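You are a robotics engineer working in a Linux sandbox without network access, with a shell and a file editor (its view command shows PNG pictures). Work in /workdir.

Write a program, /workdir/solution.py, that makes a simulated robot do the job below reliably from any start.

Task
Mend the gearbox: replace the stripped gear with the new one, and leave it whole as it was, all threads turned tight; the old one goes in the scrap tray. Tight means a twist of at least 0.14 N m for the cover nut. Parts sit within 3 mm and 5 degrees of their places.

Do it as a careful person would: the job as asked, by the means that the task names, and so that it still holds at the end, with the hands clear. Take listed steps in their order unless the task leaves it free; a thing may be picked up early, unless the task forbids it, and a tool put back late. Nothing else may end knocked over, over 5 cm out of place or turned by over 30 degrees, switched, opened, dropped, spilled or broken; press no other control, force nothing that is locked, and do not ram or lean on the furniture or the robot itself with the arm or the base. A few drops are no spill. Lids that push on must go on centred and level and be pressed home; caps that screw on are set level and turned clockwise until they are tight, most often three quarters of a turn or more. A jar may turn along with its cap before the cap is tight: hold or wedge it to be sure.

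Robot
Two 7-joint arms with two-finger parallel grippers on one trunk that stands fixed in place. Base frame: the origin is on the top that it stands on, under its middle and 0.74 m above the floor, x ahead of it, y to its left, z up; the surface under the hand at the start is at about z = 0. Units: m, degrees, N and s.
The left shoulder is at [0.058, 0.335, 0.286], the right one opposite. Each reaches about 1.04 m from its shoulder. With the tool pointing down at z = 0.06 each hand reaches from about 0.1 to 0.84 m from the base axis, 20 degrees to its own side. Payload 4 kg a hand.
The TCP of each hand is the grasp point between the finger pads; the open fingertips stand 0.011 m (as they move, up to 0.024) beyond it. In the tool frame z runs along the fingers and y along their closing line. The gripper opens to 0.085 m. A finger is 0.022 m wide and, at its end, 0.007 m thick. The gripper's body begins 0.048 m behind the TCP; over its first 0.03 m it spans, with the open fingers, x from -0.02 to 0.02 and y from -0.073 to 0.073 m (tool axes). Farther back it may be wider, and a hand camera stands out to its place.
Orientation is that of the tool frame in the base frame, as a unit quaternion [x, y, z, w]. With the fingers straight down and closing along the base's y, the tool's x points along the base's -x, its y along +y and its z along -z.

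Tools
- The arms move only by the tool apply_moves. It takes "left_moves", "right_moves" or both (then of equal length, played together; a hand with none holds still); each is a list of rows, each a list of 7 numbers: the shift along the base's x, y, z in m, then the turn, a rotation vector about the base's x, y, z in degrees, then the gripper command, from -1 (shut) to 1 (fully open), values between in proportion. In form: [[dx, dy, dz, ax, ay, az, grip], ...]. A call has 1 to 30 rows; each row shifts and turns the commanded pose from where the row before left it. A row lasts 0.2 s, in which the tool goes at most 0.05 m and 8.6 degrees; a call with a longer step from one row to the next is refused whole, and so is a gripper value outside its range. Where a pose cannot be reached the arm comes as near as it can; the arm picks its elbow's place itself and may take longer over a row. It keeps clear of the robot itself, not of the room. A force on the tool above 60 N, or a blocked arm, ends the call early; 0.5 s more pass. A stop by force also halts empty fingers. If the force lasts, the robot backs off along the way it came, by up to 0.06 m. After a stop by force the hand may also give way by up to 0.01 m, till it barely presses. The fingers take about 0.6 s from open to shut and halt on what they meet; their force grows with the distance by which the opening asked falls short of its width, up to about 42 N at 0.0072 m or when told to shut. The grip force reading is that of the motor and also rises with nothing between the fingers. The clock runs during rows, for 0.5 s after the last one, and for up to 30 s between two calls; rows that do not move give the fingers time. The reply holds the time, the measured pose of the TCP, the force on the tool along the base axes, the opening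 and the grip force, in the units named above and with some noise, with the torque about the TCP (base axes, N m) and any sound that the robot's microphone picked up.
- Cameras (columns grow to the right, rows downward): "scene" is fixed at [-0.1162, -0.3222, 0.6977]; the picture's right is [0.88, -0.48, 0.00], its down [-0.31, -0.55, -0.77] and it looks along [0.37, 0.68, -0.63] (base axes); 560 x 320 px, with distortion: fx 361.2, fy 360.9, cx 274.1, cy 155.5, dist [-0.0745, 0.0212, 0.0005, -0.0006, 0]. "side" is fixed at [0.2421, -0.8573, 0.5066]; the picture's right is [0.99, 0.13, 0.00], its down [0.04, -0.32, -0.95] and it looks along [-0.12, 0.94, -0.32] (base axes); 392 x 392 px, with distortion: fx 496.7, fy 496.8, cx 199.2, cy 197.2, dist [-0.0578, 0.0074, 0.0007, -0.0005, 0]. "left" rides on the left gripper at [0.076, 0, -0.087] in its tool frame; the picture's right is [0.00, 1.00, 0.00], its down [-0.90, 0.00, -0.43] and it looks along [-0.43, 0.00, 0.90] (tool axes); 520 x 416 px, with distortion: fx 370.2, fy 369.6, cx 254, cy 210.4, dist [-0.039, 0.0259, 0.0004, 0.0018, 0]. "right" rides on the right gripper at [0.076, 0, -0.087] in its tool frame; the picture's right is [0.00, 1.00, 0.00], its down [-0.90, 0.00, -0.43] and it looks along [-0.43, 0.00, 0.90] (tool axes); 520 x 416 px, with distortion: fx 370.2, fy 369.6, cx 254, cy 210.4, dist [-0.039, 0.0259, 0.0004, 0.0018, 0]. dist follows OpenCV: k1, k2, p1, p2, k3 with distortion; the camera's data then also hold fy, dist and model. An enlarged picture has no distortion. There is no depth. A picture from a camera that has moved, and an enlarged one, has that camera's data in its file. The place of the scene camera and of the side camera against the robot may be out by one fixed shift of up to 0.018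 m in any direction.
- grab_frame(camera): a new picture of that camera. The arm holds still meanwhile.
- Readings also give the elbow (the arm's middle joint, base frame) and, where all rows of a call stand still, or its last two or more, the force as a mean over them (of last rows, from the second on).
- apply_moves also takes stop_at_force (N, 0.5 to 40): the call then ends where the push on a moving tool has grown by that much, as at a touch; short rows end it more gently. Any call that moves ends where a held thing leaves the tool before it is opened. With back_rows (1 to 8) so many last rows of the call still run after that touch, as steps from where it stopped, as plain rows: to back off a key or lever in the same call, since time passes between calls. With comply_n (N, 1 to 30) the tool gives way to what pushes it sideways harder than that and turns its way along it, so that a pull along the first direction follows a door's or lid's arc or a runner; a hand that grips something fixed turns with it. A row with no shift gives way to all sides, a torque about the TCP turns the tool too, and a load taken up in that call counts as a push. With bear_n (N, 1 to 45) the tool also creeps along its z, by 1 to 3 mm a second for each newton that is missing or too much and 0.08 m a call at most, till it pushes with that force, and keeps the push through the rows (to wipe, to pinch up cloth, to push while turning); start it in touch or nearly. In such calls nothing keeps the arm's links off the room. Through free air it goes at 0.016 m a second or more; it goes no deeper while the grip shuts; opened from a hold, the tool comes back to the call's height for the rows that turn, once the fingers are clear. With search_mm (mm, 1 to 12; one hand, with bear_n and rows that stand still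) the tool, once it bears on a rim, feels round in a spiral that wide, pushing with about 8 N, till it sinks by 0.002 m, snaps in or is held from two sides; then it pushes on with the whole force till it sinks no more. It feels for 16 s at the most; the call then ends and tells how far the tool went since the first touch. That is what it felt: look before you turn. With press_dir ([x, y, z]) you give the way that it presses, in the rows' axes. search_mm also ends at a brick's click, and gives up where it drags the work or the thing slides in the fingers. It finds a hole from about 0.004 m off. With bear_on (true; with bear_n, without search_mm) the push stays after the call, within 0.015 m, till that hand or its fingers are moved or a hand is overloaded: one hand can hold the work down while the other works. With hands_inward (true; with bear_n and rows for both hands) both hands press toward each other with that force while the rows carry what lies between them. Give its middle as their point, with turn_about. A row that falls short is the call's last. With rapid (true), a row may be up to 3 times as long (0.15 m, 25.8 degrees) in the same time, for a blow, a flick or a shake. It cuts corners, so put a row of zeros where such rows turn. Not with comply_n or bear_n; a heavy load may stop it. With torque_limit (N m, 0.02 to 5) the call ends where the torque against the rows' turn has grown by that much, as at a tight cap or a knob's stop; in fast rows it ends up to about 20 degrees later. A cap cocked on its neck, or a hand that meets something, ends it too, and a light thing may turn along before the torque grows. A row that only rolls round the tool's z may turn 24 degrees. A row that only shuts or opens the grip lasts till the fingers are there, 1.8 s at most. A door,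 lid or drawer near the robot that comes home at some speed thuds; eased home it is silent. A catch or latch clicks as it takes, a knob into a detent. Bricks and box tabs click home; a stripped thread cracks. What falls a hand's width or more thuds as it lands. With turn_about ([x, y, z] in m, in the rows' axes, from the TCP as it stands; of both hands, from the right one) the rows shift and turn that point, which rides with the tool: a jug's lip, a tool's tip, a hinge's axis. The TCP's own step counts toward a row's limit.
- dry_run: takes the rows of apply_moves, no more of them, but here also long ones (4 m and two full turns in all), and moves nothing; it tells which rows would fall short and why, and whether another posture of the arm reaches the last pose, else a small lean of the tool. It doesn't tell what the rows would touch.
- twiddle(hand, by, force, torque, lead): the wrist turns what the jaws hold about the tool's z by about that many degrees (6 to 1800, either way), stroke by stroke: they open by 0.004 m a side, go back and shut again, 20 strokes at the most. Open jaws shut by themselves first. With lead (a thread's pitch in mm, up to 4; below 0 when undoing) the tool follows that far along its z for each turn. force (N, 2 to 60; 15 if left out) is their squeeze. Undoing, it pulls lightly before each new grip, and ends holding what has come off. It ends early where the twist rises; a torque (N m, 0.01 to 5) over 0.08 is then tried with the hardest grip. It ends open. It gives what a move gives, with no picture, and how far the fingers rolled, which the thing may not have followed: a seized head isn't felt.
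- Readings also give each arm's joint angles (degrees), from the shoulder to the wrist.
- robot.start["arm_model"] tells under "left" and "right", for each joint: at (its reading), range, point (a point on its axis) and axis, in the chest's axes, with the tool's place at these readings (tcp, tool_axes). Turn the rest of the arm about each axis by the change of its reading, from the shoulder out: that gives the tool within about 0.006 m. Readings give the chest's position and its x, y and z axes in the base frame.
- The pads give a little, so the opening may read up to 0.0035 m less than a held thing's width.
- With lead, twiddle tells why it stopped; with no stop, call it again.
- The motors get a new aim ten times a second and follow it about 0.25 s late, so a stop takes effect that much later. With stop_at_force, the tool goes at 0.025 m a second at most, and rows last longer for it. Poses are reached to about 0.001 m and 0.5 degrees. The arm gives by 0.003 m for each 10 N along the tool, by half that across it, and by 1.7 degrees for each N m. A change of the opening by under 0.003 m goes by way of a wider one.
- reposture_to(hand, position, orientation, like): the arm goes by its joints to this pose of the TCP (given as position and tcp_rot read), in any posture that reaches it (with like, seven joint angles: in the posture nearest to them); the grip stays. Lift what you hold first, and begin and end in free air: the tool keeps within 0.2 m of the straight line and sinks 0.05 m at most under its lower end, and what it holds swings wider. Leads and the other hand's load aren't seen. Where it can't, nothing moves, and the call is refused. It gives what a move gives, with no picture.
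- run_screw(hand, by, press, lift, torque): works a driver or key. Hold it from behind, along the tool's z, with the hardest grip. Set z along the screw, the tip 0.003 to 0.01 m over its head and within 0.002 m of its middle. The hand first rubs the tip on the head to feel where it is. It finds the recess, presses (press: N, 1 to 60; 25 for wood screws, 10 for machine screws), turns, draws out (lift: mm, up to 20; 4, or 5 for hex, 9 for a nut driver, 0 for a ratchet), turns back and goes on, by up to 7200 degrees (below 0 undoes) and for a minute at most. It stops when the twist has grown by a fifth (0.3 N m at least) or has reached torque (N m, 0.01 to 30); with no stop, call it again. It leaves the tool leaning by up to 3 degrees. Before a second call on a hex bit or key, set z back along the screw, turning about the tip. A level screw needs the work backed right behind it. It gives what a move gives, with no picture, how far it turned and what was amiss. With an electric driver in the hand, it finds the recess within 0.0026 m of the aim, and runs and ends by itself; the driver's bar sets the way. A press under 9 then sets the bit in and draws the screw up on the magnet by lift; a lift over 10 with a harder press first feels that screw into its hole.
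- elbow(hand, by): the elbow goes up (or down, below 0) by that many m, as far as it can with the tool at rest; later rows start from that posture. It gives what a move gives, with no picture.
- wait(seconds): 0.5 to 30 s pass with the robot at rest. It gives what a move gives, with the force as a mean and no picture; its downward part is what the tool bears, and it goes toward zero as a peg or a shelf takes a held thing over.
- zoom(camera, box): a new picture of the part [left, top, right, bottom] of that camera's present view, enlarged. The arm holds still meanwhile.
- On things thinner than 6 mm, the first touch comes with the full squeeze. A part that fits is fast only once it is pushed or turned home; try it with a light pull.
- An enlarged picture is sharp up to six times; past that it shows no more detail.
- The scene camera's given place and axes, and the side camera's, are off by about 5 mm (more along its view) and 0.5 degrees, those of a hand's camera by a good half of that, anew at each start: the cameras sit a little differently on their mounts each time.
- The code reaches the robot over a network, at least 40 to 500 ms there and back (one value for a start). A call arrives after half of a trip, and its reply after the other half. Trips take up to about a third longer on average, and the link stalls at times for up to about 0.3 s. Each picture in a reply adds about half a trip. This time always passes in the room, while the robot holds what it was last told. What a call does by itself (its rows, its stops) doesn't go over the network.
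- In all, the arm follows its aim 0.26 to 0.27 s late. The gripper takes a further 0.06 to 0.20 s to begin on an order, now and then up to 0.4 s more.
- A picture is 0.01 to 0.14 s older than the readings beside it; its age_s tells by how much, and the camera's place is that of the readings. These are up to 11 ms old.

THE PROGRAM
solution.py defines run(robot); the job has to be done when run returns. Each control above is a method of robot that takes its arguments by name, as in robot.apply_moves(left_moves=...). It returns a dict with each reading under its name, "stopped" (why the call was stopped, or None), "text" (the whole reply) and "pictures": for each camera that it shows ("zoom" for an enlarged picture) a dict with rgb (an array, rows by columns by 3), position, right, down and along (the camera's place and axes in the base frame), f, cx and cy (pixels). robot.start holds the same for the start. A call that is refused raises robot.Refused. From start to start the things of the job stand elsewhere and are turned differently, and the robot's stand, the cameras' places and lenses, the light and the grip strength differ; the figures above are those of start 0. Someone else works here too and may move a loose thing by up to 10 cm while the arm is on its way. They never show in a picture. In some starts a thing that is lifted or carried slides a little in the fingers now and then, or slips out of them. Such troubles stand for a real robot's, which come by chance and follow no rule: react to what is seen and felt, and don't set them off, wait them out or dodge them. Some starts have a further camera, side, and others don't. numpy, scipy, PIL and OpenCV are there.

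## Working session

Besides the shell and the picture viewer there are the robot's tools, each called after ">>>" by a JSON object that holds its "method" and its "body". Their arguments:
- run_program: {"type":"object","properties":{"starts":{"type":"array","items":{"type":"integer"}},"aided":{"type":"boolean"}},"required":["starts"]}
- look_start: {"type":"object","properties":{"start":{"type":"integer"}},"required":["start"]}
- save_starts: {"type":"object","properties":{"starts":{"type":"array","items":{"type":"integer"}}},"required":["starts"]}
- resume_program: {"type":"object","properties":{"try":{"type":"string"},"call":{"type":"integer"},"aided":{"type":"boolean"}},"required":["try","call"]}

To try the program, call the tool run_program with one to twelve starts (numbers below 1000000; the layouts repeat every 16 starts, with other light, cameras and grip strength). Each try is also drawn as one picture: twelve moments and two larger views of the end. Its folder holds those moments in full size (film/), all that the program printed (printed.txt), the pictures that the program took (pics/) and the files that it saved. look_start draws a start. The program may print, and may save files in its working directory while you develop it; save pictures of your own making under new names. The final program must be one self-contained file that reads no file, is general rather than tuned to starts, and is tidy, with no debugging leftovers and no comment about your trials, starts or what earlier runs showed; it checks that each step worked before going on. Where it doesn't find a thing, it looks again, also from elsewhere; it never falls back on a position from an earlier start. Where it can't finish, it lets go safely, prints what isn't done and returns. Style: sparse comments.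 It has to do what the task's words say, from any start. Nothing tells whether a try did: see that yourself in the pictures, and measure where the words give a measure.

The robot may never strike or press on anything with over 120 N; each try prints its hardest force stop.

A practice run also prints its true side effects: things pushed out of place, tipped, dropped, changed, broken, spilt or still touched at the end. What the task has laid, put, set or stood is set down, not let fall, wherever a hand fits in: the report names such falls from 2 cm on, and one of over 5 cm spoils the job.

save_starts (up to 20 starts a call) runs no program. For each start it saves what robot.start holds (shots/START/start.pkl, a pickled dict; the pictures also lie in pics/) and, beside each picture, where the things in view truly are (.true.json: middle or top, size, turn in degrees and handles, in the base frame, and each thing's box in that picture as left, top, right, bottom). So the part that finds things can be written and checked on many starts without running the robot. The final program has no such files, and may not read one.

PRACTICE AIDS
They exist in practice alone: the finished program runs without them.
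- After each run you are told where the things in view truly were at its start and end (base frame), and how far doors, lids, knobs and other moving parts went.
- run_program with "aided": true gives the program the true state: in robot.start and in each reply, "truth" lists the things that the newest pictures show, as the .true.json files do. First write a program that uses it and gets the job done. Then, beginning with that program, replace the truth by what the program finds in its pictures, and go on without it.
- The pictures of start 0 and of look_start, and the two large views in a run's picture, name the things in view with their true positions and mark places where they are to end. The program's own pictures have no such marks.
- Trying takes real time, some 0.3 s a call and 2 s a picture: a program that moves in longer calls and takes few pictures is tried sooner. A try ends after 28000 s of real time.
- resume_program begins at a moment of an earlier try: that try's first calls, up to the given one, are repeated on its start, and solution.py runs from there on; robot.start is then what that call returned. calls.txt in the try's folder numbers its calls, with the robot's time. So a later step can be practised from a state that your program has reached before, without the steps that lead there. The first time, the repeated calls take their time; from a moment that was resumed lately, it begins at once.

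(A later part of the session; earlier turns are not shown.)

```bash
cd /workdir; cat src/c_sight.py; sed -n 1,330p src/d_job.py
```

```text
class Sight:
    """What the hand's camera can tell. Scores run from 0 to 1."""
    COARSE, FINE = (0.008, 0.005, 0.003), (0.007, 0.004, 0.002, 0.0012)
    PINNED = (0.0003, 0.0003, 0, 0.07, 0.07, 0)

    def __init__(self, robot, arm):
        self.robot, self.arm = robot, arm
        self.mount, self.shift, self.bench = np.zeros(6), np.zeros(3), None
        self.lens = robot.start["pictures"]["right"]
        self.eye = arm.frame.inverse() * Frame.of_camera(self.lens)

    def snap(self, point=None, half=0.0, load=()):
        """A picture, enlarged round the point if one is given, with the hand's place and what hides the view."""
        hand = self.arm.frame
        hiding = [hand(piece) for piece in (*finger_pieces(self.arm.width), *load)]
        if point is not None:
            local, size = (hand * self.eye).inverse()(point), np.array(self.lens["rgb"].shape[1::-1])
            scale = self.lens["f"] / max(local[2], 0.05)
            extent = np.minimum(half * scale * np.array([1.25, 1.0]), size / 2)
            centre = np.clip(local[:2] * scale + [self.lens["cx"], self.lens["cy"]], extent, size - extent)
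            box = [int(value) for value in np.r_[centre - extent, centre + extent]]
            picture = self.robot.zoom(camera="right", box=box)["pictures"]["zoom"]
        else:
            picture = self.robot.grab_frame(camera="right")["pictures"]["right"]
        return {**picture, "time": self.arm.time - picture["age_s"]}, hand, hiding

    def views(self, shots):
        if self.bench is None and shots:
            self.bench = bench_colour([picture for picture, _, _ in shots])
            self.shift = np.mean([picture["position"] - hand(HAND_CAMERA) for picture, hand, _ in shots], 0)
        return [View(picture, hiding, self.bench, self.mount, self.shift) for picture, _, hiding in shots]

    def close_up(self, part, frame, margin, load=()):
        return self.views([self.snap(frame(part.middle), part.radius + margin, load)])

    @staticmethod
    def bare_bench(views):
        cells = np.dstack([Terrain.XY, np.zeros(Terrain.SHAPE)])
        bare = np.zeros(Terrain.SHAPE, bool)
        for view in views:
            seen = view.pick(view.likeness("bench") * view.clear, view.project(cells)) > 0.5
            bare |= cv2.morphologyEx(np.uint8(seen), cv2.MORPH_OPEN, disc(2)) > 0
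        return bare

    @staticmethod
    def search(part, views, spots, count, rests, reaches=FINE):
        """Where the thing may be, best first, as (frame, score of its outline, score of its colours)."""
        slack = [0.01, 0.01, 0, 0, 0, 0.1] if rests else [0.01, 0.01, 0.01, 0.3, 0.3, 0.3]
        flips = {COVER: ([0, 0, 180], [180, 0, 0], [0, 180, 0]), NUT: ([180, 0, 0],)}.get(part, ())
        anchor, found = Frame(part.shape[0].corners.mean(0)), []
        for frame, colour in poses_by_colour(part.shape, views, spots, count, rests) if views else ():
            starts = [frame] + [frame * anchor * Frame(R=turn(flip)) * anchor.inverse() for flip in flips if not rests or flip[2]]
            fits = [align(part.shape, start, views, slack, reaches) for start in starts if part is not COVER or start.tilt <= 90]
            fits = [(frame, score * (frame(part.corners)[:, 2].min() > -0.008)) for frame, score in fits]
            found.append((*max(fits, key=lambda fit: fit[1]), colour))
        return sorted(found, key=lambda item: -item[1] * item[2])

    @staticmethod
    def resting(part, views, near, floor):
        """The best fit among the ways in which the part could lie on a floor; these get the benefit of the doubt."""
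        middle, fits = part.middle, {}
        first = near.heading if part is COVER else bearing(near.R[1, 2], near.R[0, 2])
        for rest in part.rests:
            for heading in range(0, 360, 45 if rest % 180 else 180 if part is COVER else 360):
                R = turn([0, 0, first + heading]) @ turn([0, rest, 0])
                start = Frame([*(near(middle) - R @ middle)[:2], floor - (part.corners @ R[2]).min(initial=0)], R)
                frame, score = align(part.shape, start, views, [0.01, 0.01, 0.0007, 0.01, 0.01, 0.3], Sight.FINE)
                fits[rest, heading] = Frame((start(middle) - frame(middle)) * UP) * frame, score
        best = max(fits, key=lambda key: fits[key][1])
        frame, score = fits[best]
        # The nut on its head differs only by the faint edge of its collar.
        if part is NUT and best == (0, 0) and fits[180, 0][1] > score - 0.14:
            return fits[180, 0][0], score + 0.08
        return frame, score + 0.03

    def lying(self, part, view, ground, spots):
        """The place and score of a thing that rests on the open bench, from one view."""
        guesses = sorted(poses_by_colour(part.shape, [view.over(ground)], spots, 3, part.rests), key=lambda guess: -guess[1])
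        frames = [frame for frame, colour in guesses if colour > 0.2]
        others = [frame for frame in frames if distance(frame(part.middle), frames[0](part.middle)) > 0.03]
        fits = [(None, 0.0)]
        for frame in frames[:1] + others[:1]:
            if fits[-1][1] < 0.4:
                fits.append(self.resting(part, [view], frame, 0.0))
        return max(fits, key=lambda fit: fit[1])

    def look(self, part, guess, pinned=False, load=()):
        """The place of a thing close to where it is expected, or None. A pinned one can only lean."""
        broad = part in (COVER, TRAY)
        views = self.close_up(part, guess, 0.025 if broad else 0.015, load)
        if pinned:
            slack, enough = np.array(self.PINNED), 0.2
        elif min(abs(guess.tilt - rest) for rest in part.rests) > 4:
            slack, enough = np.array([0.005, 0.005, 0.001, 0.02, 0.02, 0.1]), 0.33
        else:
            slack, enough = np.array([0.005, 0.005, 0, 0, 0, 0.1 * (broad or 20 < guess.tilt < 160)]), 0.42
        fits = [align(part.shape, guess, views, slack, self.FINE)]
        if broad and guess.tilt < 1 and abs(guess.p[2]) < 0.003:
            spots = guess(part.level * UP) + block((-0.04, 0.04), (-0.04, 0.04), (0, 0), 0.004)
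            fits += [(frame, score - 0.04) for frame, score, _ in self.search(part, views, spots, 1, (0,))]
        for x, y, _ in ring(1.0, 0, 6):
            if max(score for _, score in fits) < 0.5:
                start = guess.nudged(slack * [x, y, 0, x, y, 0], np.eye(3))
                fits.append(align(part.shape, start, views, slack, self.FINE))
        frame, score = max(fits, key=lambda fit: fit[1])
        note('look', part.name, '%.2f' % score, ERR(part, frame))
        return frame if score > enough else None

    def held(self, part, grasp, lifted):
        """The part's place in the hand, or None. Only once it is lifted can it have slid down."""
        hand = self.arm.frame
        guess, axes = hand * grasp, attitude(hand.heading)
        views = self.close_up(part, guess, 0.008)
        slack = np.array([0.0003, 0.0002, 0.005, 0, 0.02, 0] if lifted else [0.001, 0.0002, 0.0002, 0, 0.01, 0])
        slack[5] = 0.01 * (part is COVER)
        frame, score = guess, -1.0
        for slide in (0, 0.004, 0.008, 0.012, -0.004) if lifted else (0,):
            other, other_score = align(part.shape, Frame(-slide * UP) * guess, views, slack, self.FINE[1:], axes=axes)
            if other_score > score + 0.04:
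                frame, score = other, other_score
        if (guess.p - frame.p)[2] < 0.0015:
            frame = Frame((guess.p - frame.p) * UP) * frame
        note('held', part.name, '%.2f' % score, ERR(part, frame), 'change', np.round(1000 * axes.T @ (frame.p - guess.p), 1))
        return hand.inverse() * frame if score > 0.33 else None

    def watch(self, part, frame, ground, load):
        """Waits till a thing has stopped rolling; gives its place, and its velocity if it still creeps along."""
        for _ in range(10):
            views = []
            for pause in (0.5, 1.5):
                self.arm.wait(pause)
                views += self.close_up(part, frame, 0.06, load)
            spots = frame(part.middle) * [1, 1, 0] + block((-0.07, 0.07), (-0.07, 0.07), (part.level,) * 2, 0.004)
            seen, score = self.lying(part, views[1], ground, spots)
            note('watch', '%.2f' % score, seen and ERR(part, seen))
            if score < 0.33:
                break
            (before, then), (after, now) = (align(part.shape, seen, [view], [0.01, 0.01, 0, 0, 0, 0.02], self.FINE) for view in views)
            velocity = (after(part.middle) - before(part.middle)) / (views[1].time - views[0].time)
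            note('velocity', 1000 * velocity, '%.2f %.2f' % (then, now))
            if then > 0.85 * now:
                return (seen, velocity) if np.linalg.norm(velocity) > 0.0005 else (frame, None)
            frame = seen
        return frame, None


# The job

ORDER = (OLD_GEAR, NEW_GEAR, SPINDLE, COVER, NUT)
HUB = np.array([0.19, 0.12])
HEADROOM = 0.055  # over the bench; below it the hand feels its way
TOURS = (((0.22, 0.02, -180, 8), (0.22, 0.22, -180, 8), (0.22, 0.36, -190, 0), (0.2, 0.12, -255, 8), (0.2, 0.16, -105, 8)),
         ((0.1, 0.1, -100, 0), (0.3, 0.42, -130, 0), (0.24, 0.44, -200, -15), (0.3, 0.2, -200, -15),
          (0.14, 0.14, -270, 0), (0.24, -0.1, -200, 0)))


def strain(lean):
    return lean / 75 if lean > 0 else -lean / 48


class Job:
    def __init__(self, robot):
        self.arm = Arm(robot)
        self.sight = Sight(robot, self.arm)
        self.bare, self.box = np.zeros(Terrain.SHAPE, bool), None
        self.places, self.load, self.hold, self.grasp = {}, None, None, None
        self.done, self.parked, self.missing = set(), {NEW_GEAR}, []
        self.failed_grips, self.failed_spots = [], []
        self.tracks = {}  # of things that creep over the bench: place, time and velocity
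        self.upset = False  # the tray may have been struck since the old gear went in

    # Finding a way

    def terrain(self, gripped=None, width=1.0, bare=None):
        """All that stands on the bench, but for the pieces of the gripped thing up to that width."""
        ground = Terrain(self.bare if bare is None else bare)
        ground.add(ground.within(np.zeros(2), 0.055), 0.13)
        if self.box is not None:
            housing = ground.inside(self.box, HOUSING_SIZE)
            ground.add(ground.inside(self.box, BASE_SIZE), 0.007)
            for x, y in product((-0.06, 0.06), (-0.023, 0.023)):
                ground.add(ground.within(self.box([x, y, 0]), 0.0055), 0.012)
            ground.add(ground.inside(self.box, (0.108, 0.028)), 0.03)
            ground.add(housing, 0.042)
            ground.add(housing & ~ground.inside(self.box * Frame([-0.008, 0, 0]), (0.07, 0.045)), HOUSING_RIM)
            ground.add(ground.inside(self.box * Frame([-0.035, -0.033, 0]), (0.009, 0.022)), 0.052)
            ground.add(ground.within(self.box(NUT.seat), 0.003), STUD_TOP)
        for part, frame in self.places.items():
            if part is TRAY:
                ground.add(ground.inside(frame, TRAY_SIZE), TRAY_FLOOR)
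                ground.add(ground.inside(frame, TRAY_SIZE) & ~ground.inside(frame, TRAY_HOLLOW), TRAY_RIM)
            elif part is not self.load:
                for solid in part.bodies:
                    if part is not gripped or np.ptp(solid.corners[:, 1]) > width + 0.002:
                        ground.add_solid(frame(solid.corners))
        return ground

    def admits(self, ground, pose, points, shifts=np.zeros(3)):
        """Whether the hand has room in this pose, so shifted: the fingers barely, the rest with some to spare."""
        world, fingers = Frame.of_hand(pose)(points) + shifts[..., None, :], points[:, 2] > -0.03
        return (self.arm.may_reach(pose, points) & (ground.gap(world[..., fingers, :], 0.002) > 0.0003)
                & (ground.gap(world[..., ~fingers, :], 0.006) > 0.004))

    def body(self):
        points = hand_points(self.arm.width)
        return points if self.load is None else np.vstack([points, self.grasp(self.load.points)])

    def route(self, ground, goal, then):
        """Poses that lead up, across and down towards the goal, clear of all things and within reach."""
        here, body = self.arm.pose, self.body()
        there = Frame.of_hand(goal)(body)
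        if ground.gap(there, 0.004) < 0.003 or not self.arm.may_reach(goal, body):
            return None
        above = goal + RISE * max(0.0, HEADROOM - there[:, 2].min())
        hub_before, hub_after = np.r_[HUB, 0, here[3:]], np.r_[HUB, 0, goal[3:]]
        ways = ([], [np.r_[goal[:3], here[3:]]], [np.r_[here[:3], goal[3:]]], [hub_after], [hub_before],
                [hub_before, np.r_[HUB, 0, here[3], 0, 0], np.r_[HUB, 0, goal[3], 0, 0], hub_after])
        routes = []
        for rank, way in enumerate(ways):
            legs = np.array([here, *way, goal]) * (1 - RISE)
            samples = np.vstack([np.linspace(a, b, 2 + int(np.abs((b - a) / [0.008, 0.008, 1, 6, 6, 6]).max()))
                                 for a, b in zip(legs, legs[1:])])
            swept = np.vstack([Frame.of_hand(sample)(body) for sample in samples])
            level = max(min(here[2], above[2]), 0.007 - ground.gap(swept, 0.006), HEADROOM - swept[:, 2].min())
            legs[:, 2] = np.maximum(level, [here[2], *[level] * len(way), above[2]])
            if swept[:, 0].max() < max(AHEAD, swept[:len(body), 0].max() + 0.002):
                routes.append((level + 0.003 * rank, [*legs, above]))
        for _, poses in sorted(routes, key=lambda route: route[0]):
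            if self.arm.reaches([*poses, goal, *then]):
                return poses
        return None

    def go(self, goal, then=(), ground=None):
        """Goes to the pose if it and those that follow can be reached."""
        arm, goal = self.arm, np.array(goal, float)
        poses = self.route(ground or self.terrain(), goal, then)
        if poses is None:
            return False
        arrived = arm.travel(poses, 0.03 if self.load is None else 0.02)
        if arrived and poses[-1][2] > goal[2] + 0.001:
            arrived = arm.follow([goal], 0.005, stop_at_force=4)
        self.check_load()
        if arm.stopped:
            raise Trouble("the hand was stopped on its way")
        return arrived and distance(arm.frame.p, goal[:3]) < 0.015

    def retreat(self):
        return any(self.go(np.r_[HUB, height, self.arm.pose[3], 0, 0]) for height in (0.14, 0.19))

    def make_room(self, point):
        arm = self.arm
        if distance(point[:2], arm.left_base) < 0.22 and len(arm.left_turns(point)):
            if distance(arm.frame.p[:2], arm.left_base) < 0.18:
                self.retreat()
            arm.left_away(point)

    # Finding things

    def load_pieces(self):
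        return [] if self.load is None else [self.grasp(solid.corners) for solid in self.load.shape]

    def overview(self, stations):
        height = 0.29 if self.load is None else 0.34
        for x, y, yaw, lean in stations:
            if self.go((x, y, height, yaw, lean, 0)):
                TR.tag = 'tour'
                yield self.sight.snap(load=self.load_pieces())

    def circle(self, point, gap, half=None):
        """Views of the point from up to three sides."""
        shots, taken, ground = [], [], self.terrain()
        yaws = sorted(range(-270, 1, 45), key=lambda yaw: abs(yaw - self.arm.pose[3]))
        for spread, lean in ((80, 0), (80, -25), (40, 0), (40, 25), (40, -25)):
            for yaw in yaws:
                pose = np.r_[point - attitude(yaw, lean) @ [0.03, 0, gap], yaw, lean, 0]
                if len(shots) < 3 and all(abs(yaw - other) > spread for other in taken) and self.go(pose, ground=ground):
                    taken.append(yaw)
                    shots.append(self.sight.snap(point if half else None, half, self.load_pieces()))
                    yield shots[-1]

    def open_bench(self, part):
        """All that is known not to be the part. Small unknown patches may be the part itself."""
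        return self.terrain(part, bare=cv2.morphologyEx(np.uint8(self.bare), cv2.MORPH_CLOSE, disc(15)) > 0)

    def spots(self, part, upright):
        """Where the first solid of a thing could be."""
        grid = block((-0.08, 0.46), (-0.25, 0.62), (part.level,) * 2 if upright else (0.005, 0.085), 0.005)
        ground = Terrain(self.bare)
        plausible = ground.gap(grid[:, None] * [1, 1, 0], 0.0) > -0.15
        return grid[plausible & (self.terrain().gap(grid[:, None], 0.02) < 0.06)]

    def inspect(self, part, guess):
        """Measures from close by a thing in any position; gives its frame, its score and its track, if any."""
        gap, ground = 0.1 if self.load is None else 0.15, self.open_bench(part)
        floors = {0.0, float(self.terrain().under(guess(part.middle), 0))}
        self.places[part], found = guess, (guess, 0.0, None)
        self.make_room(guess.p)
        TR.tag = 'inspect ' + part.name
        if next(self.circle(guess(part.middle), gap), None) is not None:
            guess, velocity = self.sight.watch(part, guess, ground, self.load_pieces())
            if velocity is None:
                found = *self.measure(part, guess, gap, floors), None
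            else:
                found = self.trail(part, guess, gap, velocity)
        del self.places[part]
        note('inspect', part.name, '%.2f' % found[1], ERR(part, found[0]))
        return found

    def measure(self, part, guess, gap, floors):
        point = guess(part.middle)
        views = self.sight.views(list(self.circle(point, gap, part.radius + 0.03)))
        heights = (part.level,) * 2 if part is TRAY else (max(0.004, point[2] - 0.035), point[2] + 0.035)
        spots = block(*zip(point[:2] - 0.05, point[:2] + 0.05), heights, 0.004)
        fits = [fit[:2] for fit in self.sight.search(part, views, spots, 3, (0,) * (part is TRAY))[:1]]
        if fits and part is not TRAY:
            fits += [self.sight.resting(part, views, fits[0][0], floor) for floor in floors]
        if part is not TRAY and (not fits or distance(fits[0][0](part.middle), point) > 0.004):
            fits.append(self.sight.resting(part, views, guess, 0.0))
        if fits and part is NEW_GEAR and distance(point[:2], self.box(part.seat)[:2]) < 0.03:
            # White on pale grey: it scores low in the housing.
            frame, score = align(part.shape, self.box * Frame(part.seat), views, Sight.PINNED, Sight.FINE)
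            fits.append((frame, score + 0.12))
        return max(fits, key=lambda fit: fit[1], default=(guess, 0.0))

    def trail(self, part, guess, gap, velocity):
        """Measures a creeping thing; the views are shifted along with it."""
        since = self.arm.time
        views = self.sight.views(list(islice(self.circle(guess(part.middle) + 6 * velocity, gap, part.radius + 0.04), 2)))
        for view in views:
            view.given = Frame(velocity * (since - view.time)) * view.given
        frame, score = self.sight.resting(part, views, guess, 0.0)
        return frame, score + 0.05, (frame, since, velocity)

    def guesses(self, part, shots):
        """Where the part may be: first as each picture comes in, and then from all of them together."""
        views = []
        for shot in shots:
            views += self.sight.views([shot])
            self.bare |= self.sight.bare_bench(views[-1:])
            frame, score = self.sight.lying(part, views[-1], self.open_bench(part), self.spots(part, True))
            note('lying', '%.2f' % score, frame and ERR(part, frame))
            if score > 0.33:
                yield frame
        found = self.sight.search(part, views, self.spots(part, part is TRAY), 6, (0,) * (part is TRAY), Sight.COARSE)
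        note('guesses', [('%.2f %.2f' % item[1:], ERR(part, item[0])) for item in found[:4]])
        yield from [frame for frame, outline, colour in found[:3] if outline * colour > 0.04]

    def find(self, part):
        note('== find', part.name)
        if self.load is None:
            self.arm.grip(0.085)
        last = self.places.pop(part, None)
        best, tried = (last, 0.0, None), []
        TR.tag = 'around ' + part.name
        rounds = ((self.circle(last.p * [1, 1, 0], 0.21) if last else (), 0.5), (self.overview(TOURS[0]), 0.48),
                  (self.overview(TOURS[1]), 0.44), (self.overview(TOURS[0]), 0.38))
        for shots, enough in rounds:
            if enough < 0.4:
                tried.clear()
            for guess in self.guesses(part, shots):
                if all(distance(guess(part.middle), point) > 0.025 for point in tried):
                    tried.append(guess(part.middle))
                    best = max(best, self.inspect(part, guess), key=lambda fit: fit[1])
                if best[1] >= enough:
                    break
            if best[1] >= enough:
                if best[2]:
                    self.tracks[part] = best[2]
                return self.register(part, best[0])
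        raise Stuck(f"the {part.name} is nowhere to be seen")

    def register(self, part, frame):
        for floor in (0.0, TRAY_FLOOR, *[COVER.seat[2]] * (part is COVER)):
            if frame.tilt < 4 and abs(frame.p[2] - floor) < 0.002:
                frame = Frame.upright([*(frame(part.middle) - part.middle)[:2], floor], frame.heading)
        footprint = Terrain(np.ones(Terrain.SHAPE, bool))
        for solid in part.bodies:
            footprint.add_solid(frame(solid.corners))
        self.bare |= cv2.dilate(np.uint8(footprint.height > 0), disc(2)) > 0
        self.places[part] = frame
        if part in self.missing:
            self.missing.remove(part)
        self.review(part)

    def review(self, part):
        if part in ORDER and part is not NUT:
            (self.done.add if self.is_home(part) else self.done.discard)(part)

    def miss(self, part):
        self.tracks.pop(part, None)
        if part not in self.missing:
            self.missing.append(part)

    def is_seated(self, part):
        off = (self.box * Frame(part.seat)).inverse() * self.places[part]
        if part is COVER:
            return off.tilt < 3 and distance(off(SPINDLE.seat), SPINDLE.seat) < 0.0022 and distance(off(NUT.seat), NUT.seat) < 0.0022
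        if part is NUT:
            return off.tilt < 12 and np.linalg.norm(off.p[:2]) < 0.003 and -0.003 < off.p[2] < 0.011
        return off.tilt < 8 and np.linalg.norm(off.p) < 0.0025

    def is_home(self, part):
        if part is not OLD_GEAR:
            return self.is_seated(part)
        middle = self.places[TRAY].inverse()(self.places[part](part.middle))
        return bool((np.abs(middle) < [TRAY_HOLLOW[0] / 2, TRAY_HOLLOW[1] / 2, 0.033]).all())

    def look(self, part):
        """Updates the place of a thing under the hand; false if it is not there."""
        TR.tag = 'look ' + part.name
        pinned = part in (OLD_GEAR, NEW_GEAR, SPINDLE) and self.is_seated(part)
        guess = Frame(self.box(part.seat), self.places[part].R) if pinned else self.places[part]
        seen = self.sight.look(part, guess, pinned, self.load_pieces())
        if seen is None:
            self.miss(part)
        else:
            self.places[part] = seen
        return seen is not None

    def foresee(self, part, time):
        """The part's place at that time."""
        if part in self.tracks:
            frame, since, velocity = self.tracks[part]
            self.places[part] = Frame(velocity * (time - since)) * frame
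        return self.places[part]

    def look_before(self, part, time):
        """Looks at the part; one that creeps, twice and just before that time."""
        if part not in self.tracks:
            return self.look(part)
        for lead in (7, 4.5):
            self.arm.wait(float(np.clip(time - lead - self.arm.time, 0.5, 20)))
            self.foresee(part, self.arm.time + 0.3)
            if not self.look(part):
                return False
            seen, (before, since, _) = self.places[part], self.tracks[part]
            self.tracks[part] = seen, self.arm.time, (seen(part.middle) - before(part.middle)) * [1, 1, 0] / (self.arm.time - since)
            note('track', 1000 * self.tracks[part][2], 'early by', time - self.arm.time)
        return True

    def calibrate(self):
        """Measures the gearbox from all sides, and with it how the camera sits on its mount."""
        self.make_room(self.box(NUT.seat))
        TR.tag = 'box'
        stations = ((-90, 0, 0.14), (-135, 0, 0.12), (-180, 20, 0.19), (-225, -15, 0.13), (-270, 0, 0.14))
        views = self.sight.views([self.sight.snap(self.box([0.005, 0, 0.06]), 0.06) for yaw, lean, z in stations
                                  if self.go((*self.box.p[:2], z, yaw, lean, 0))])
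        if len(views) < 3:
            return False
        self.box, score = align(GEARBOX.shape, self.box, views, [0.01, 0.01, 0, 0, 0, 0.1],
                                (0.008, 0.005, 0.003, 0.002, 0.0012), [0.003, 0.003, 0.004, 0.006, 0.006, 0.006])
        note('calibrated', len(views), score, self.box.p, self.box.heading, self.sight.mount)
        if score < 0.45:
            self.sight.mount[:] = 0
        return score >= 0.45

    def survey(self):
        self.arm.left_away(HUB + [0, 0.12])
        views = []
        for stations in (*TOURS, TOURS[0]):
            views += self.sight.views(list(self.overview(stations)))
            self.bare = self.sight.bare_bench(views)
            for frame, _, _ in self.sight.search(GEARBOX, views, self.spots(GEARBOX, True), 6, (0,), Sight.COARSE)[:1]:
                self.box = frame
                self.bare |= Terrain.inside(frame, BASE_SIZE)
                self.places = {part: frame * Frame(part.seat) for part in (OLD_GEAR, SPINDLE, COVER, NUT)}
                if self.calibrate():
                    return self.chart(views)
            self.box, self.places = None, {}
        raise Stuck("the gearbox is nowhere to be seen")

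    def chart(self, views):
        self.bare = self.sight.bare_bench(views) | Terrain.inside(self.box, np.add(BASE_SIZE, 0.016))
        self.places = {part: self.box * Frame(part.seat) for part in self.places}
```

```bash
cd /workdir; sed -n 331,660p src/d_job.py
```

```text
        for part in (TRAY, NEW_GEAR):
            for view in views:
                view.maps.clear()
            found = self.sight.search(part, views, self.spots(part, True), 6, (0,), (0.008, 0.005, 0.003, 0.002))
            note('chart', part.name, [('%.2f %.2f' % item[1:], ERR(part, item[0])) for item in found[:2]])
            if found and found[0][1] > 0.3 and found[0][2] > 0.35:
                self.register(part, found[0][0])
            else:
                self.miss(part)

    # Picking up

    def grips(self, part):
        """Attitudes of the hand that close square across the part, with how awkward they are."""
        frame, now = self.places[part], self.arm.pose[3]
        axis, standing = frame.R[:, 2], not 8 < frame.tilt < 172
        first = self.box.heading if standing else bearing(axis[1], axis[0])
        square = np.cross(axis, turn([0, 0, first])[:, 0] if abs(axis[2]) > 0.7 else -UP)
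        square = frame.R[:, 1] if part is COVER else square / np.linalg.norm(square)
        for angle in np.arange(0, 360, 180 if part is COVER else 15 if abs(axis[2]) > 0.5 else 7.5):
            closing = turn(axis * angle) @ square
            yaw, roll = (bearing(-closing[0], closing[1]) + 290) % 360 - 290, -math.degrees(math.asin(closing[2]))
            if abs(roll) > 31:
                continue
            along = attitude(yaw, 0, roll).T @ -axis
            straight = bearing(along[0], along[2])
            for lean in (straight + np.arange(-25, 26, 12.5) if frame.tilt < 8 else np.arange(-35, 66, 10)):
                slant = wrap(lean - straight)
                ends = [1.5 * strain(slant) if frame.tilt < 60 else strain(slant)]
                ends += [strain(wrap(slant + side * rest)) + 0.1 for rest in part.rests[1:] for side in (-1, 1)
                         if rest < frame.tilt - 40]
                cost = max(strain(lean), min(ends)) + abs(roll) / 60 + (abs(yaw - now) + abs(yaw + 240) / 2) / 2000
                cost += 0.4 * (part is COVER and abs(wrap(yaw - frame.heading)) > 90)
                cost += sum(p is part and abs(yaw - y) < 25 and abs(lean - l) < 15 for p, y, l in self.failed_grips)
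                yield cost, (yaw, lean, roll)

    @staticmethod
    def grip_pose(frame, hold, angles, offset=0.0):
        pad = [offset, 0, tip_reach(hold.width) - hold.depth]
        return np.r_[frame(hold.contact * UP) - attitude(*angles) @ pad, angles]

    @staticmethod
    def grip_shifts(frame, hold, angles):
        """Shifts of the hand that leave enough of the part between the pads, with how much worse they hold."""
        R, aside = attitude(*angles), 0.007 + 0.65 * hold.leeway
        shifts = np.array([[x, 0, -z] for x in np.linspace(-aside, aside, 5) for z in (0, 0.002, 0.0035, 0.0055, 0.009)])
        line = np.linspace([-hold.leeway, 0, hold.span[0]], [hold.leeway, 0, hold.span[1]], 40)
        local = (line - hold.contact * UP) @ frame.R.T @ R - shifts[:, None]
        between = (np.abs(local[..., 0]) < 0.0085) & (local[..., 2] < hold.depth - 0.0032)
        length = between.mean(1) * distance(line[0], line[-1])
        cost = 0.1 * shifts.any(1) + 0.15 * np.abs(shifts[:, 0]) / aside + 0.5 * np.maximum(0, 1 - length / 0.01)
        return shifts[length > 0.003] @ R.T, cost[length > 0.003]

    def approaches(self, part, ground):
        """Holds that leave the hand room, the best first, each with a pose over the part and the one in which to close."""
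        frame, options = self.places[part], []
        for rank, usual in enumerate(part.holds):
            around, holds = self.terrain(part, usual.width), (usual, replace(usual, opening=usual.width + 0.005))
            hands = [np.vstack([hand_points(hold.opening), hand_points(hold.width)]) for hold in holds]
            for cost, angles in self.grips(part):
                pose, (shifts, flaws) = self.grip_pose(frame, usual, angles), self.grip_shifts(frame, usual, angles)
                costs = np.array([np.where(self.admits(around, pose, hand, shifts), flaws, np.inf) for hand in hands])
                costs += [[cost + 0.4 * rank], [cost + 0.4 * rank + 0.25]]
                if np.isfinite(costs).any():
                    narrow, k = np.unravel_index(costs.argmin(), costs.shape)
                    options.append((costs.min(), holds[narrow], pose + np.r_[shifts[k], 0, 0, 0], around))
        for _, hold, pose, around in sorted(options, key=lambda option: option[0]):
            opened = hand_points(hold.opening)
            hover = pose - np.r_[0.03 * attitude(*pose[3:])[:, 2], 0, 0, 0]
            hover += RISE * np.clip(0.006 - ground.gap(Frame.of_hand(hover)(opened), 0.004), 0, 0.04)
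            if self.admits(around, pose, opened, np.linspace(0, hover[:3] - pose[:3], 8)).all():
                yield hold, hover, pose

    def approach(self, part):
        ground = self.terrain()
        for self.hold, hover, pose in islice(self.approaches(part, ground), 40):
            self.arm.grip(self.hold.opening)
            try:
                if self.go(hover, [pose], ground):
                    return hover, pose
            except Trouble:
                self.failed_grips.append((part, *pose[3:5]))
                raise
        creeping = part in self.tracks
        self.miss(part)
        if not creeping and self.drag(part):
            raise Trouble(f"the {part.name} had to be drawn into the open")
        raise NoWay(f"the {part.name} is out of reach")

    def drag(self, part):
        """Draws a thing that lies too tight for a grip into the open, with the shut fingers pressed on it."""
        arm, frame, ground, whole = self.arm, self.places[part], self.terrain(part), self.terrain()
        outline, hand = frame(part.corners), hand_points(0.0)
        if outline[:, 2].min() > 0.015:
            return False
        shifts = np.vstack([ring(radius, 0) for radius in np.arange(0.015, 0.14, 0.015)])
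        ways = outline + np.linspace(0, shifts, 13)[:, :, None]
        blocked = (ground.under(ways, 0) > TRAY_FLOOR + 0.001).mean(-1)
        cost = 20 * np.maximum(0, blocked[1:] - blocked[0]).max(0) + 4 * np.linalg.norm(shifts, axis=1)
        cost += sum((ground.under(ways[-1], margin) > TRAY_FLOOR + 0.001).mean(-1) for margin in (0, 0.008, 0.016, 0.024))
        poses = [self.grip_pose(frame, part.holds[0], angles) + 0.002 * RISE for awkward, angles in self.grips(part) if awkward < 0.9]
        for spare in (0, 0.006, 0.012):
            opened = hand_points(part.holds[0].opening + spare)
            cost += 0.5 * ~np.any([self.admits(ground, pose, opened, shifts) for pose in poses], 0)
        point = frame(part.middle)
        point[2] = whole.under(point, 0.006)
        arm.grip(0.0)
        for shift in shifts[np.argsort(cost)[:6]]:
            for lean, yaw in product((0, 15, -15, 30), range(-270, -89, 30)):
                pose = np.r_[point - attitude(yaw, lean)[:, 2] * tip_reach(0), yaw, lean, 0]
                pose += RISE * (point[2] - Frame.of_hand(pose)(hand)[:, 2].min())
                if (self.admits(ground, pose, hand, np.linspace(0, shift, 13)).all()
                        and self.go(pose + 0.025 * RISE, [pose, pose + np.r_[shift, 0, 0, 0]], whole)):
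                    arm.shift(-0.032 * UP, 0.003, stop_at_force=2)
                    arm.play([arm.row()] * 4 + [arm.row(shift / 25)] * 25, bear_n=4, comply_n=8, press_dir=[0, 0, -1])
                    arm.shift(0.03 * UP)
                    self.places[part] = Frame(shift) * frame
                    return True
        return False

    def take_hold(self, part, frame):
        """Notes the part as held; the pads have centred and squared it."""
        held = self.arm.frame.inverse() * frame
        R = turn([0, -bearing(held.R[0, 2], -held.R[2, 2]), 0]) @ DOWN
        if part is COVER and held.R[1, 1] < 0:
            R = R @ turn([0, 0, 180])
        self.load, self.grasp = part, Frame(held(self.hold.contact * UP) * [1, 0, 1] - self.hold.contact * R[:, 2], R)
        self.done.discard(part)
        self.parked.discard(part)
        self.tracks.pop(part, None)

    def pick(self, part):
        arm = self.arm
        note('== pick', part.name)
        for _ in range(4):
            self.make_room(self.places[part].p)
            if part in self.tracks:
                arm.wait(0.5)
            meeting = arm.time + 19
            planned = self.foresee(part, meeting)
            hover, pose = self.approach(part)
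            if not self.look_before(part, meeting):
                raise Trouble(f"the {part.name} is not where it was")
            seen = self.foresee(part, self.arm.time + 4.5)
            if np.linalg.norm(seen(part.corners) - planned(part.corners), axis=1).max() < (0.011 if part in self.tracks else 0.005):
                break
        else:
            self.miss(part)
            raise Trouble(f"the {part.name} keeps moving")
        hover = arm.pose_of(seen * planned.inverse() * Frame.of_hand(hover))
        arm.follow([hover])
        arm.settle(hover, 0.001)
        seen = self.foresee(part, self.arm.time + 2.6)
        pose = arm.pose_of(seen * planned.inverse() * Frame.of_hand(pose))
        if arm.follow([pose], 0.005, stop_at_force=4) and part not in self.tracks:
            arm.settle(pose)
        if distance(arm.frame.p, pose[:3]) < 0.0035:
            arm.grip(0.0)
            if abs(arm.width - self.hold.width) < 0.003:
                self.take_hold(part, seen)
                self.check_grasp(lifted=False)
                if seen.p[2] > 0.03 or self.is_seated(part):
                    return self.draw(0.038)
                return self.ease_out()
            arm.grip(self.hold.opening)
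        self.failed_grips.append((part, *pose[3:5]))
        arm.follow([hover], 0.01)
        if part in self.tracks:
            self.miss(part)
        raise Trouble(f"no hold on the {part.name}")

    def ease_out(self):
        """Lifts the load off the bench, and from under the gearbox's overhang."""
        self.draw(0.005)
        ground, body = self.terrain(), self.arm.frame(self.body())
        for shift in np.vstack([ring(radius, 0, 12) for radius in (0, 0.005, 0.01, 0.02, 0.03)]):
            if ground.gap(body + shift + 0.006 * UP, 0.004) > 0:
                self.arm.shift(shift + 0.005 * UP, 0.004, stop_at_force=5)
                break
        self.check_load()

    def lose_load(self, how):
        part, self.load = self.load, None
        self.places[part] = self.arm.frame * self.grasp
        self.miss(part)
        raise Trouble(f"the {part.name} {how}")

    def check_load(self):
        if self.load is not None and self.arm.width < self.hold.width - 0.004:
            self.lose_load("has slipped out")

    def check_grasp(self, lifted=True):
        """Updates how the load sits in the fingers; false if that cannot be made out."""
        TR.tag = 'held ' + self.load.name
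        seen = self.sight.held(self.load, self.grasp, lifted)
        self.grasp = seen or self.grasp
        return seen is not None

    def draw(self, by):
        """Lifts the load clear; if it sticks, it is lowered and let go."""
        arm, top = self.arm, self.arm.pose[2] + by
        for options in ({"stop_at_force": 10}, {"stop_at_force": 15, "comply_n": 2}):
            arm.shift((top - arm.pose[2]) * UP, 0.004, **options)
            self.check_load()
            if arm.pose[2] > top - 0.003:
                return
            arm.play([arm.row()] * 5, comply_n=1)
        arm.shift((top - by - arm.pose[2]) * UP, 0.003, stop_at_force=3)
        arm.grip(self.hold.opening)
        self.lose_load("sticks")

    # Putting down

    @property
    def slant(self):
        """The hand's lean that holds the load upright."""
        return bearing(self.grasp.R[0, 2], -self.grasp.R[2, 2])

    def hold_pose(self, point, yaw, tilt=0.0):
        """The pose that puts the load at the point; the cover is kept square to the yaw."""
        angles = [yaw, wrap(self.slant + tilt), 0.0]
        if self.load is COVER:
            angles[0] -= wrap(Frame(R=attitude(0, self.slant) @ self.grasp.R).heading, 180)
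        pose = np.r_[point - attitude(*angles) @ self.grasp.p, angles]
        return pose + RISE * max(0.0, 0.0008 - Frame.of_hand(pose)(hand_points(self.hold.width))[:, 2].min())

    def ways_to(self, point):
        now = self.arm.pose[3]
        if self.load is COVER:
            yaws = np.arange(-720, 361, 360) + self.box.heading + 180 * (self.grasp.R[1, 1] < 0)
        else:
            yaws = np.arange(-720, 361, 15) + self.box.heading
        return [(point, yaw, 0) for yaw in sorted(yaws[(yaws > -292) & (yaws < 80)], key=lambda yaw: abs(yaw - now) + abs(yaw + 240) / 2)]

    def free_spots(self):
        """Ways to set the load down on the bench, upright if it can be and else as it would lie."""
        part, ground = self.load, self.terrain()
        for other, frame in self.places.items():
            if other is TRAY:
                ground.add(ground.inside(frame, TRAY_SIZE), TRAY_RIM)
            elif other is not part and other in (NEW_GEAR, NUT):
                ground.add(ground.within(frame(other.middle), other.radius + 0.008), 0.05)
        for point in self.failed_spots:
            ground.add(ground.within(point, 0.035), 0.05)
        grid = block((0.0, 0.34), (-0.14, 0.48), (0, 0), 0.01)
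        for rest in part.rests:
            options, tried = [], []
            for tilt in {rest, -rest}:
                if strain(wrap(self.slant + tilt)) > 1.15:
                    continue
                for yaw in range(-270, -89 if abs(self.slant) < 30 else 61, 15 if part is COVER else 30):
                    R = attitude(yaw, self.slant + tilt) @ self.grasp.R
                    origin = -(part.corners @ R.T)[:, 2].min() * UP if rest else np.zeros(3)
                    hand = Frame.of_hand(self.hold_pose(origin, yaw, tilt))
                    thing = (hand * self.grasp)(part.points)
                    near = grid[ground.gap(grid[:, None] + thing, 0.008) > -0.002]
                    points = np.vstack([hand(hand_points(self.hold.opening + 0.01)), thing]) + 0.003 * UP
                    room = sum(ground.gap(near[:, None] + points, margin) > 0 for margin in (0.006, 0.012, 0.018, 0.024))
                    cost = np.linalg.norm(near - self.box.p, axis=1) - 0.03 * room + abs(yaw - self.arm.pose[3]) * 0.0003
                    cost += 2 * np.maximum(0, 0.2 - np.linalg.norm(near[:, :2] - self.arm.left_base, axis=1))
                    cost += 4 * np.maximum(0, 0.06 - near[:, 0])
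                    if rest:
                        cost += 0.15 * self.regrip_blocks(ground, hand * self.grasp, near)
                    options += [(c, yaw, tilt, *spot) for c, spot in zip(cost[room > 0], near[room > 0] + origin)]
            for _, yaw, tilt, *point in sorted(options):
                if all(distance(point, other) > 0.03 or abs(yaw - other_yaw) > 30 for other, other_yaw in tried):
                    tried.append((point, yaw))
                    yield np.array(point), yaw, tilt
                    if len(tried) > 20:
                        break

    def regrip_blocks(self, ground, frame, spots):
        """For a load laid on its side at each of the spots: in how many ways the grip that stands it up is hindered."""
        hold, stem = self.load.holds[0], bearing(frame.R[1, 2], frame.R[0, 2])
        blocks = np.zeros(len(spots))
        for yaw, lean in ((stem, 55), (stem + 180, -35)):
            pose = self.grip_pose(frame, hold, (yaw, lean, 0)) + 0.01 * RISE
            hand = Frame.of_hand(pose)
            blocks += ((ground.gap(spots[:, None] + hand(hand_points(hold.opening)), 0.008) < 0)
                       | (np.linalg.norm(spots + hand(self.arm.wrist) - self.arm.shoulder, axis=1) > self.arm.span))
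        return blocks

    def bring(self, ways, above):
        """Carries the load over the first of the places that can be reached, and checks how it sits in the fingers."""
        ground = self.terrain()
        fingers = np.vstack([hand_points(self.hold.opening), hand_points(self.hold.width)])
        for way in ways:
            pose = self.hold_pose(*way)
            hover = pose + above * RISE
            hover += RISE * np.clip(0.006 - ground.gap(Frame.of_hand(hover)(self.body()), 0.004), 0, 0.04)
            try:
                arrived = self.admits(ground, pose, fingers) and self.go(hover, [pose], ground)
            except Trouble:
                if self.load is not None:
                    self.failed_spots.append(way[0])
                raise
            if arrived:
                self.check_grasp()
                return way
        raise NoWay(f"there is no way to put the {self.load.name} down")

    def lower(self, way, entry):
        """Lowers the load till it rests, letting it find its guide; true if it got all the way down."""
        arm, goal = self.arm, self.hold_pose(*way)
        mouth = goal + (entry + 0.003) * RISE

        def short():
            self.check_load()
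            return arm.pose[2] - goal[2]

        if arm.follow([mouth], 0.005, stop_at_force=4):
            arm.settle(mouth, 0.0004)
            arm.shift(-(short() + 0.003) * UP, 0.002, stop_at_force=3)
        if entry:
            arm.play([arm.row()] * 12, bear_n=5, comply_n=1.5, press_dir=[0, 0, -1])
            if max(0.0025, entry / 2) < short() < entry + 0.0025:
                note('SEARCH', 1000 * short())
                arm.play([arm.row()] * 2, bear_n=8, search_mm=4, press_dir=[0, 0, -1])
        note('short', 1000 * short())
        return -0.004 < short() < (0.0028 if entry else 0.0035)

    def release(self, seated=False):
        part, arm = self.load, self.arm
        frame = self.box * Frame(part.seat) if seated else arm.frame * self.grasp
        arm.grip(self.hold.opening)
        self.load = None
        self.register(part, frame)
        arm.shift(0.03 * UP)
        if self.look(part):
            self.review(part)
```

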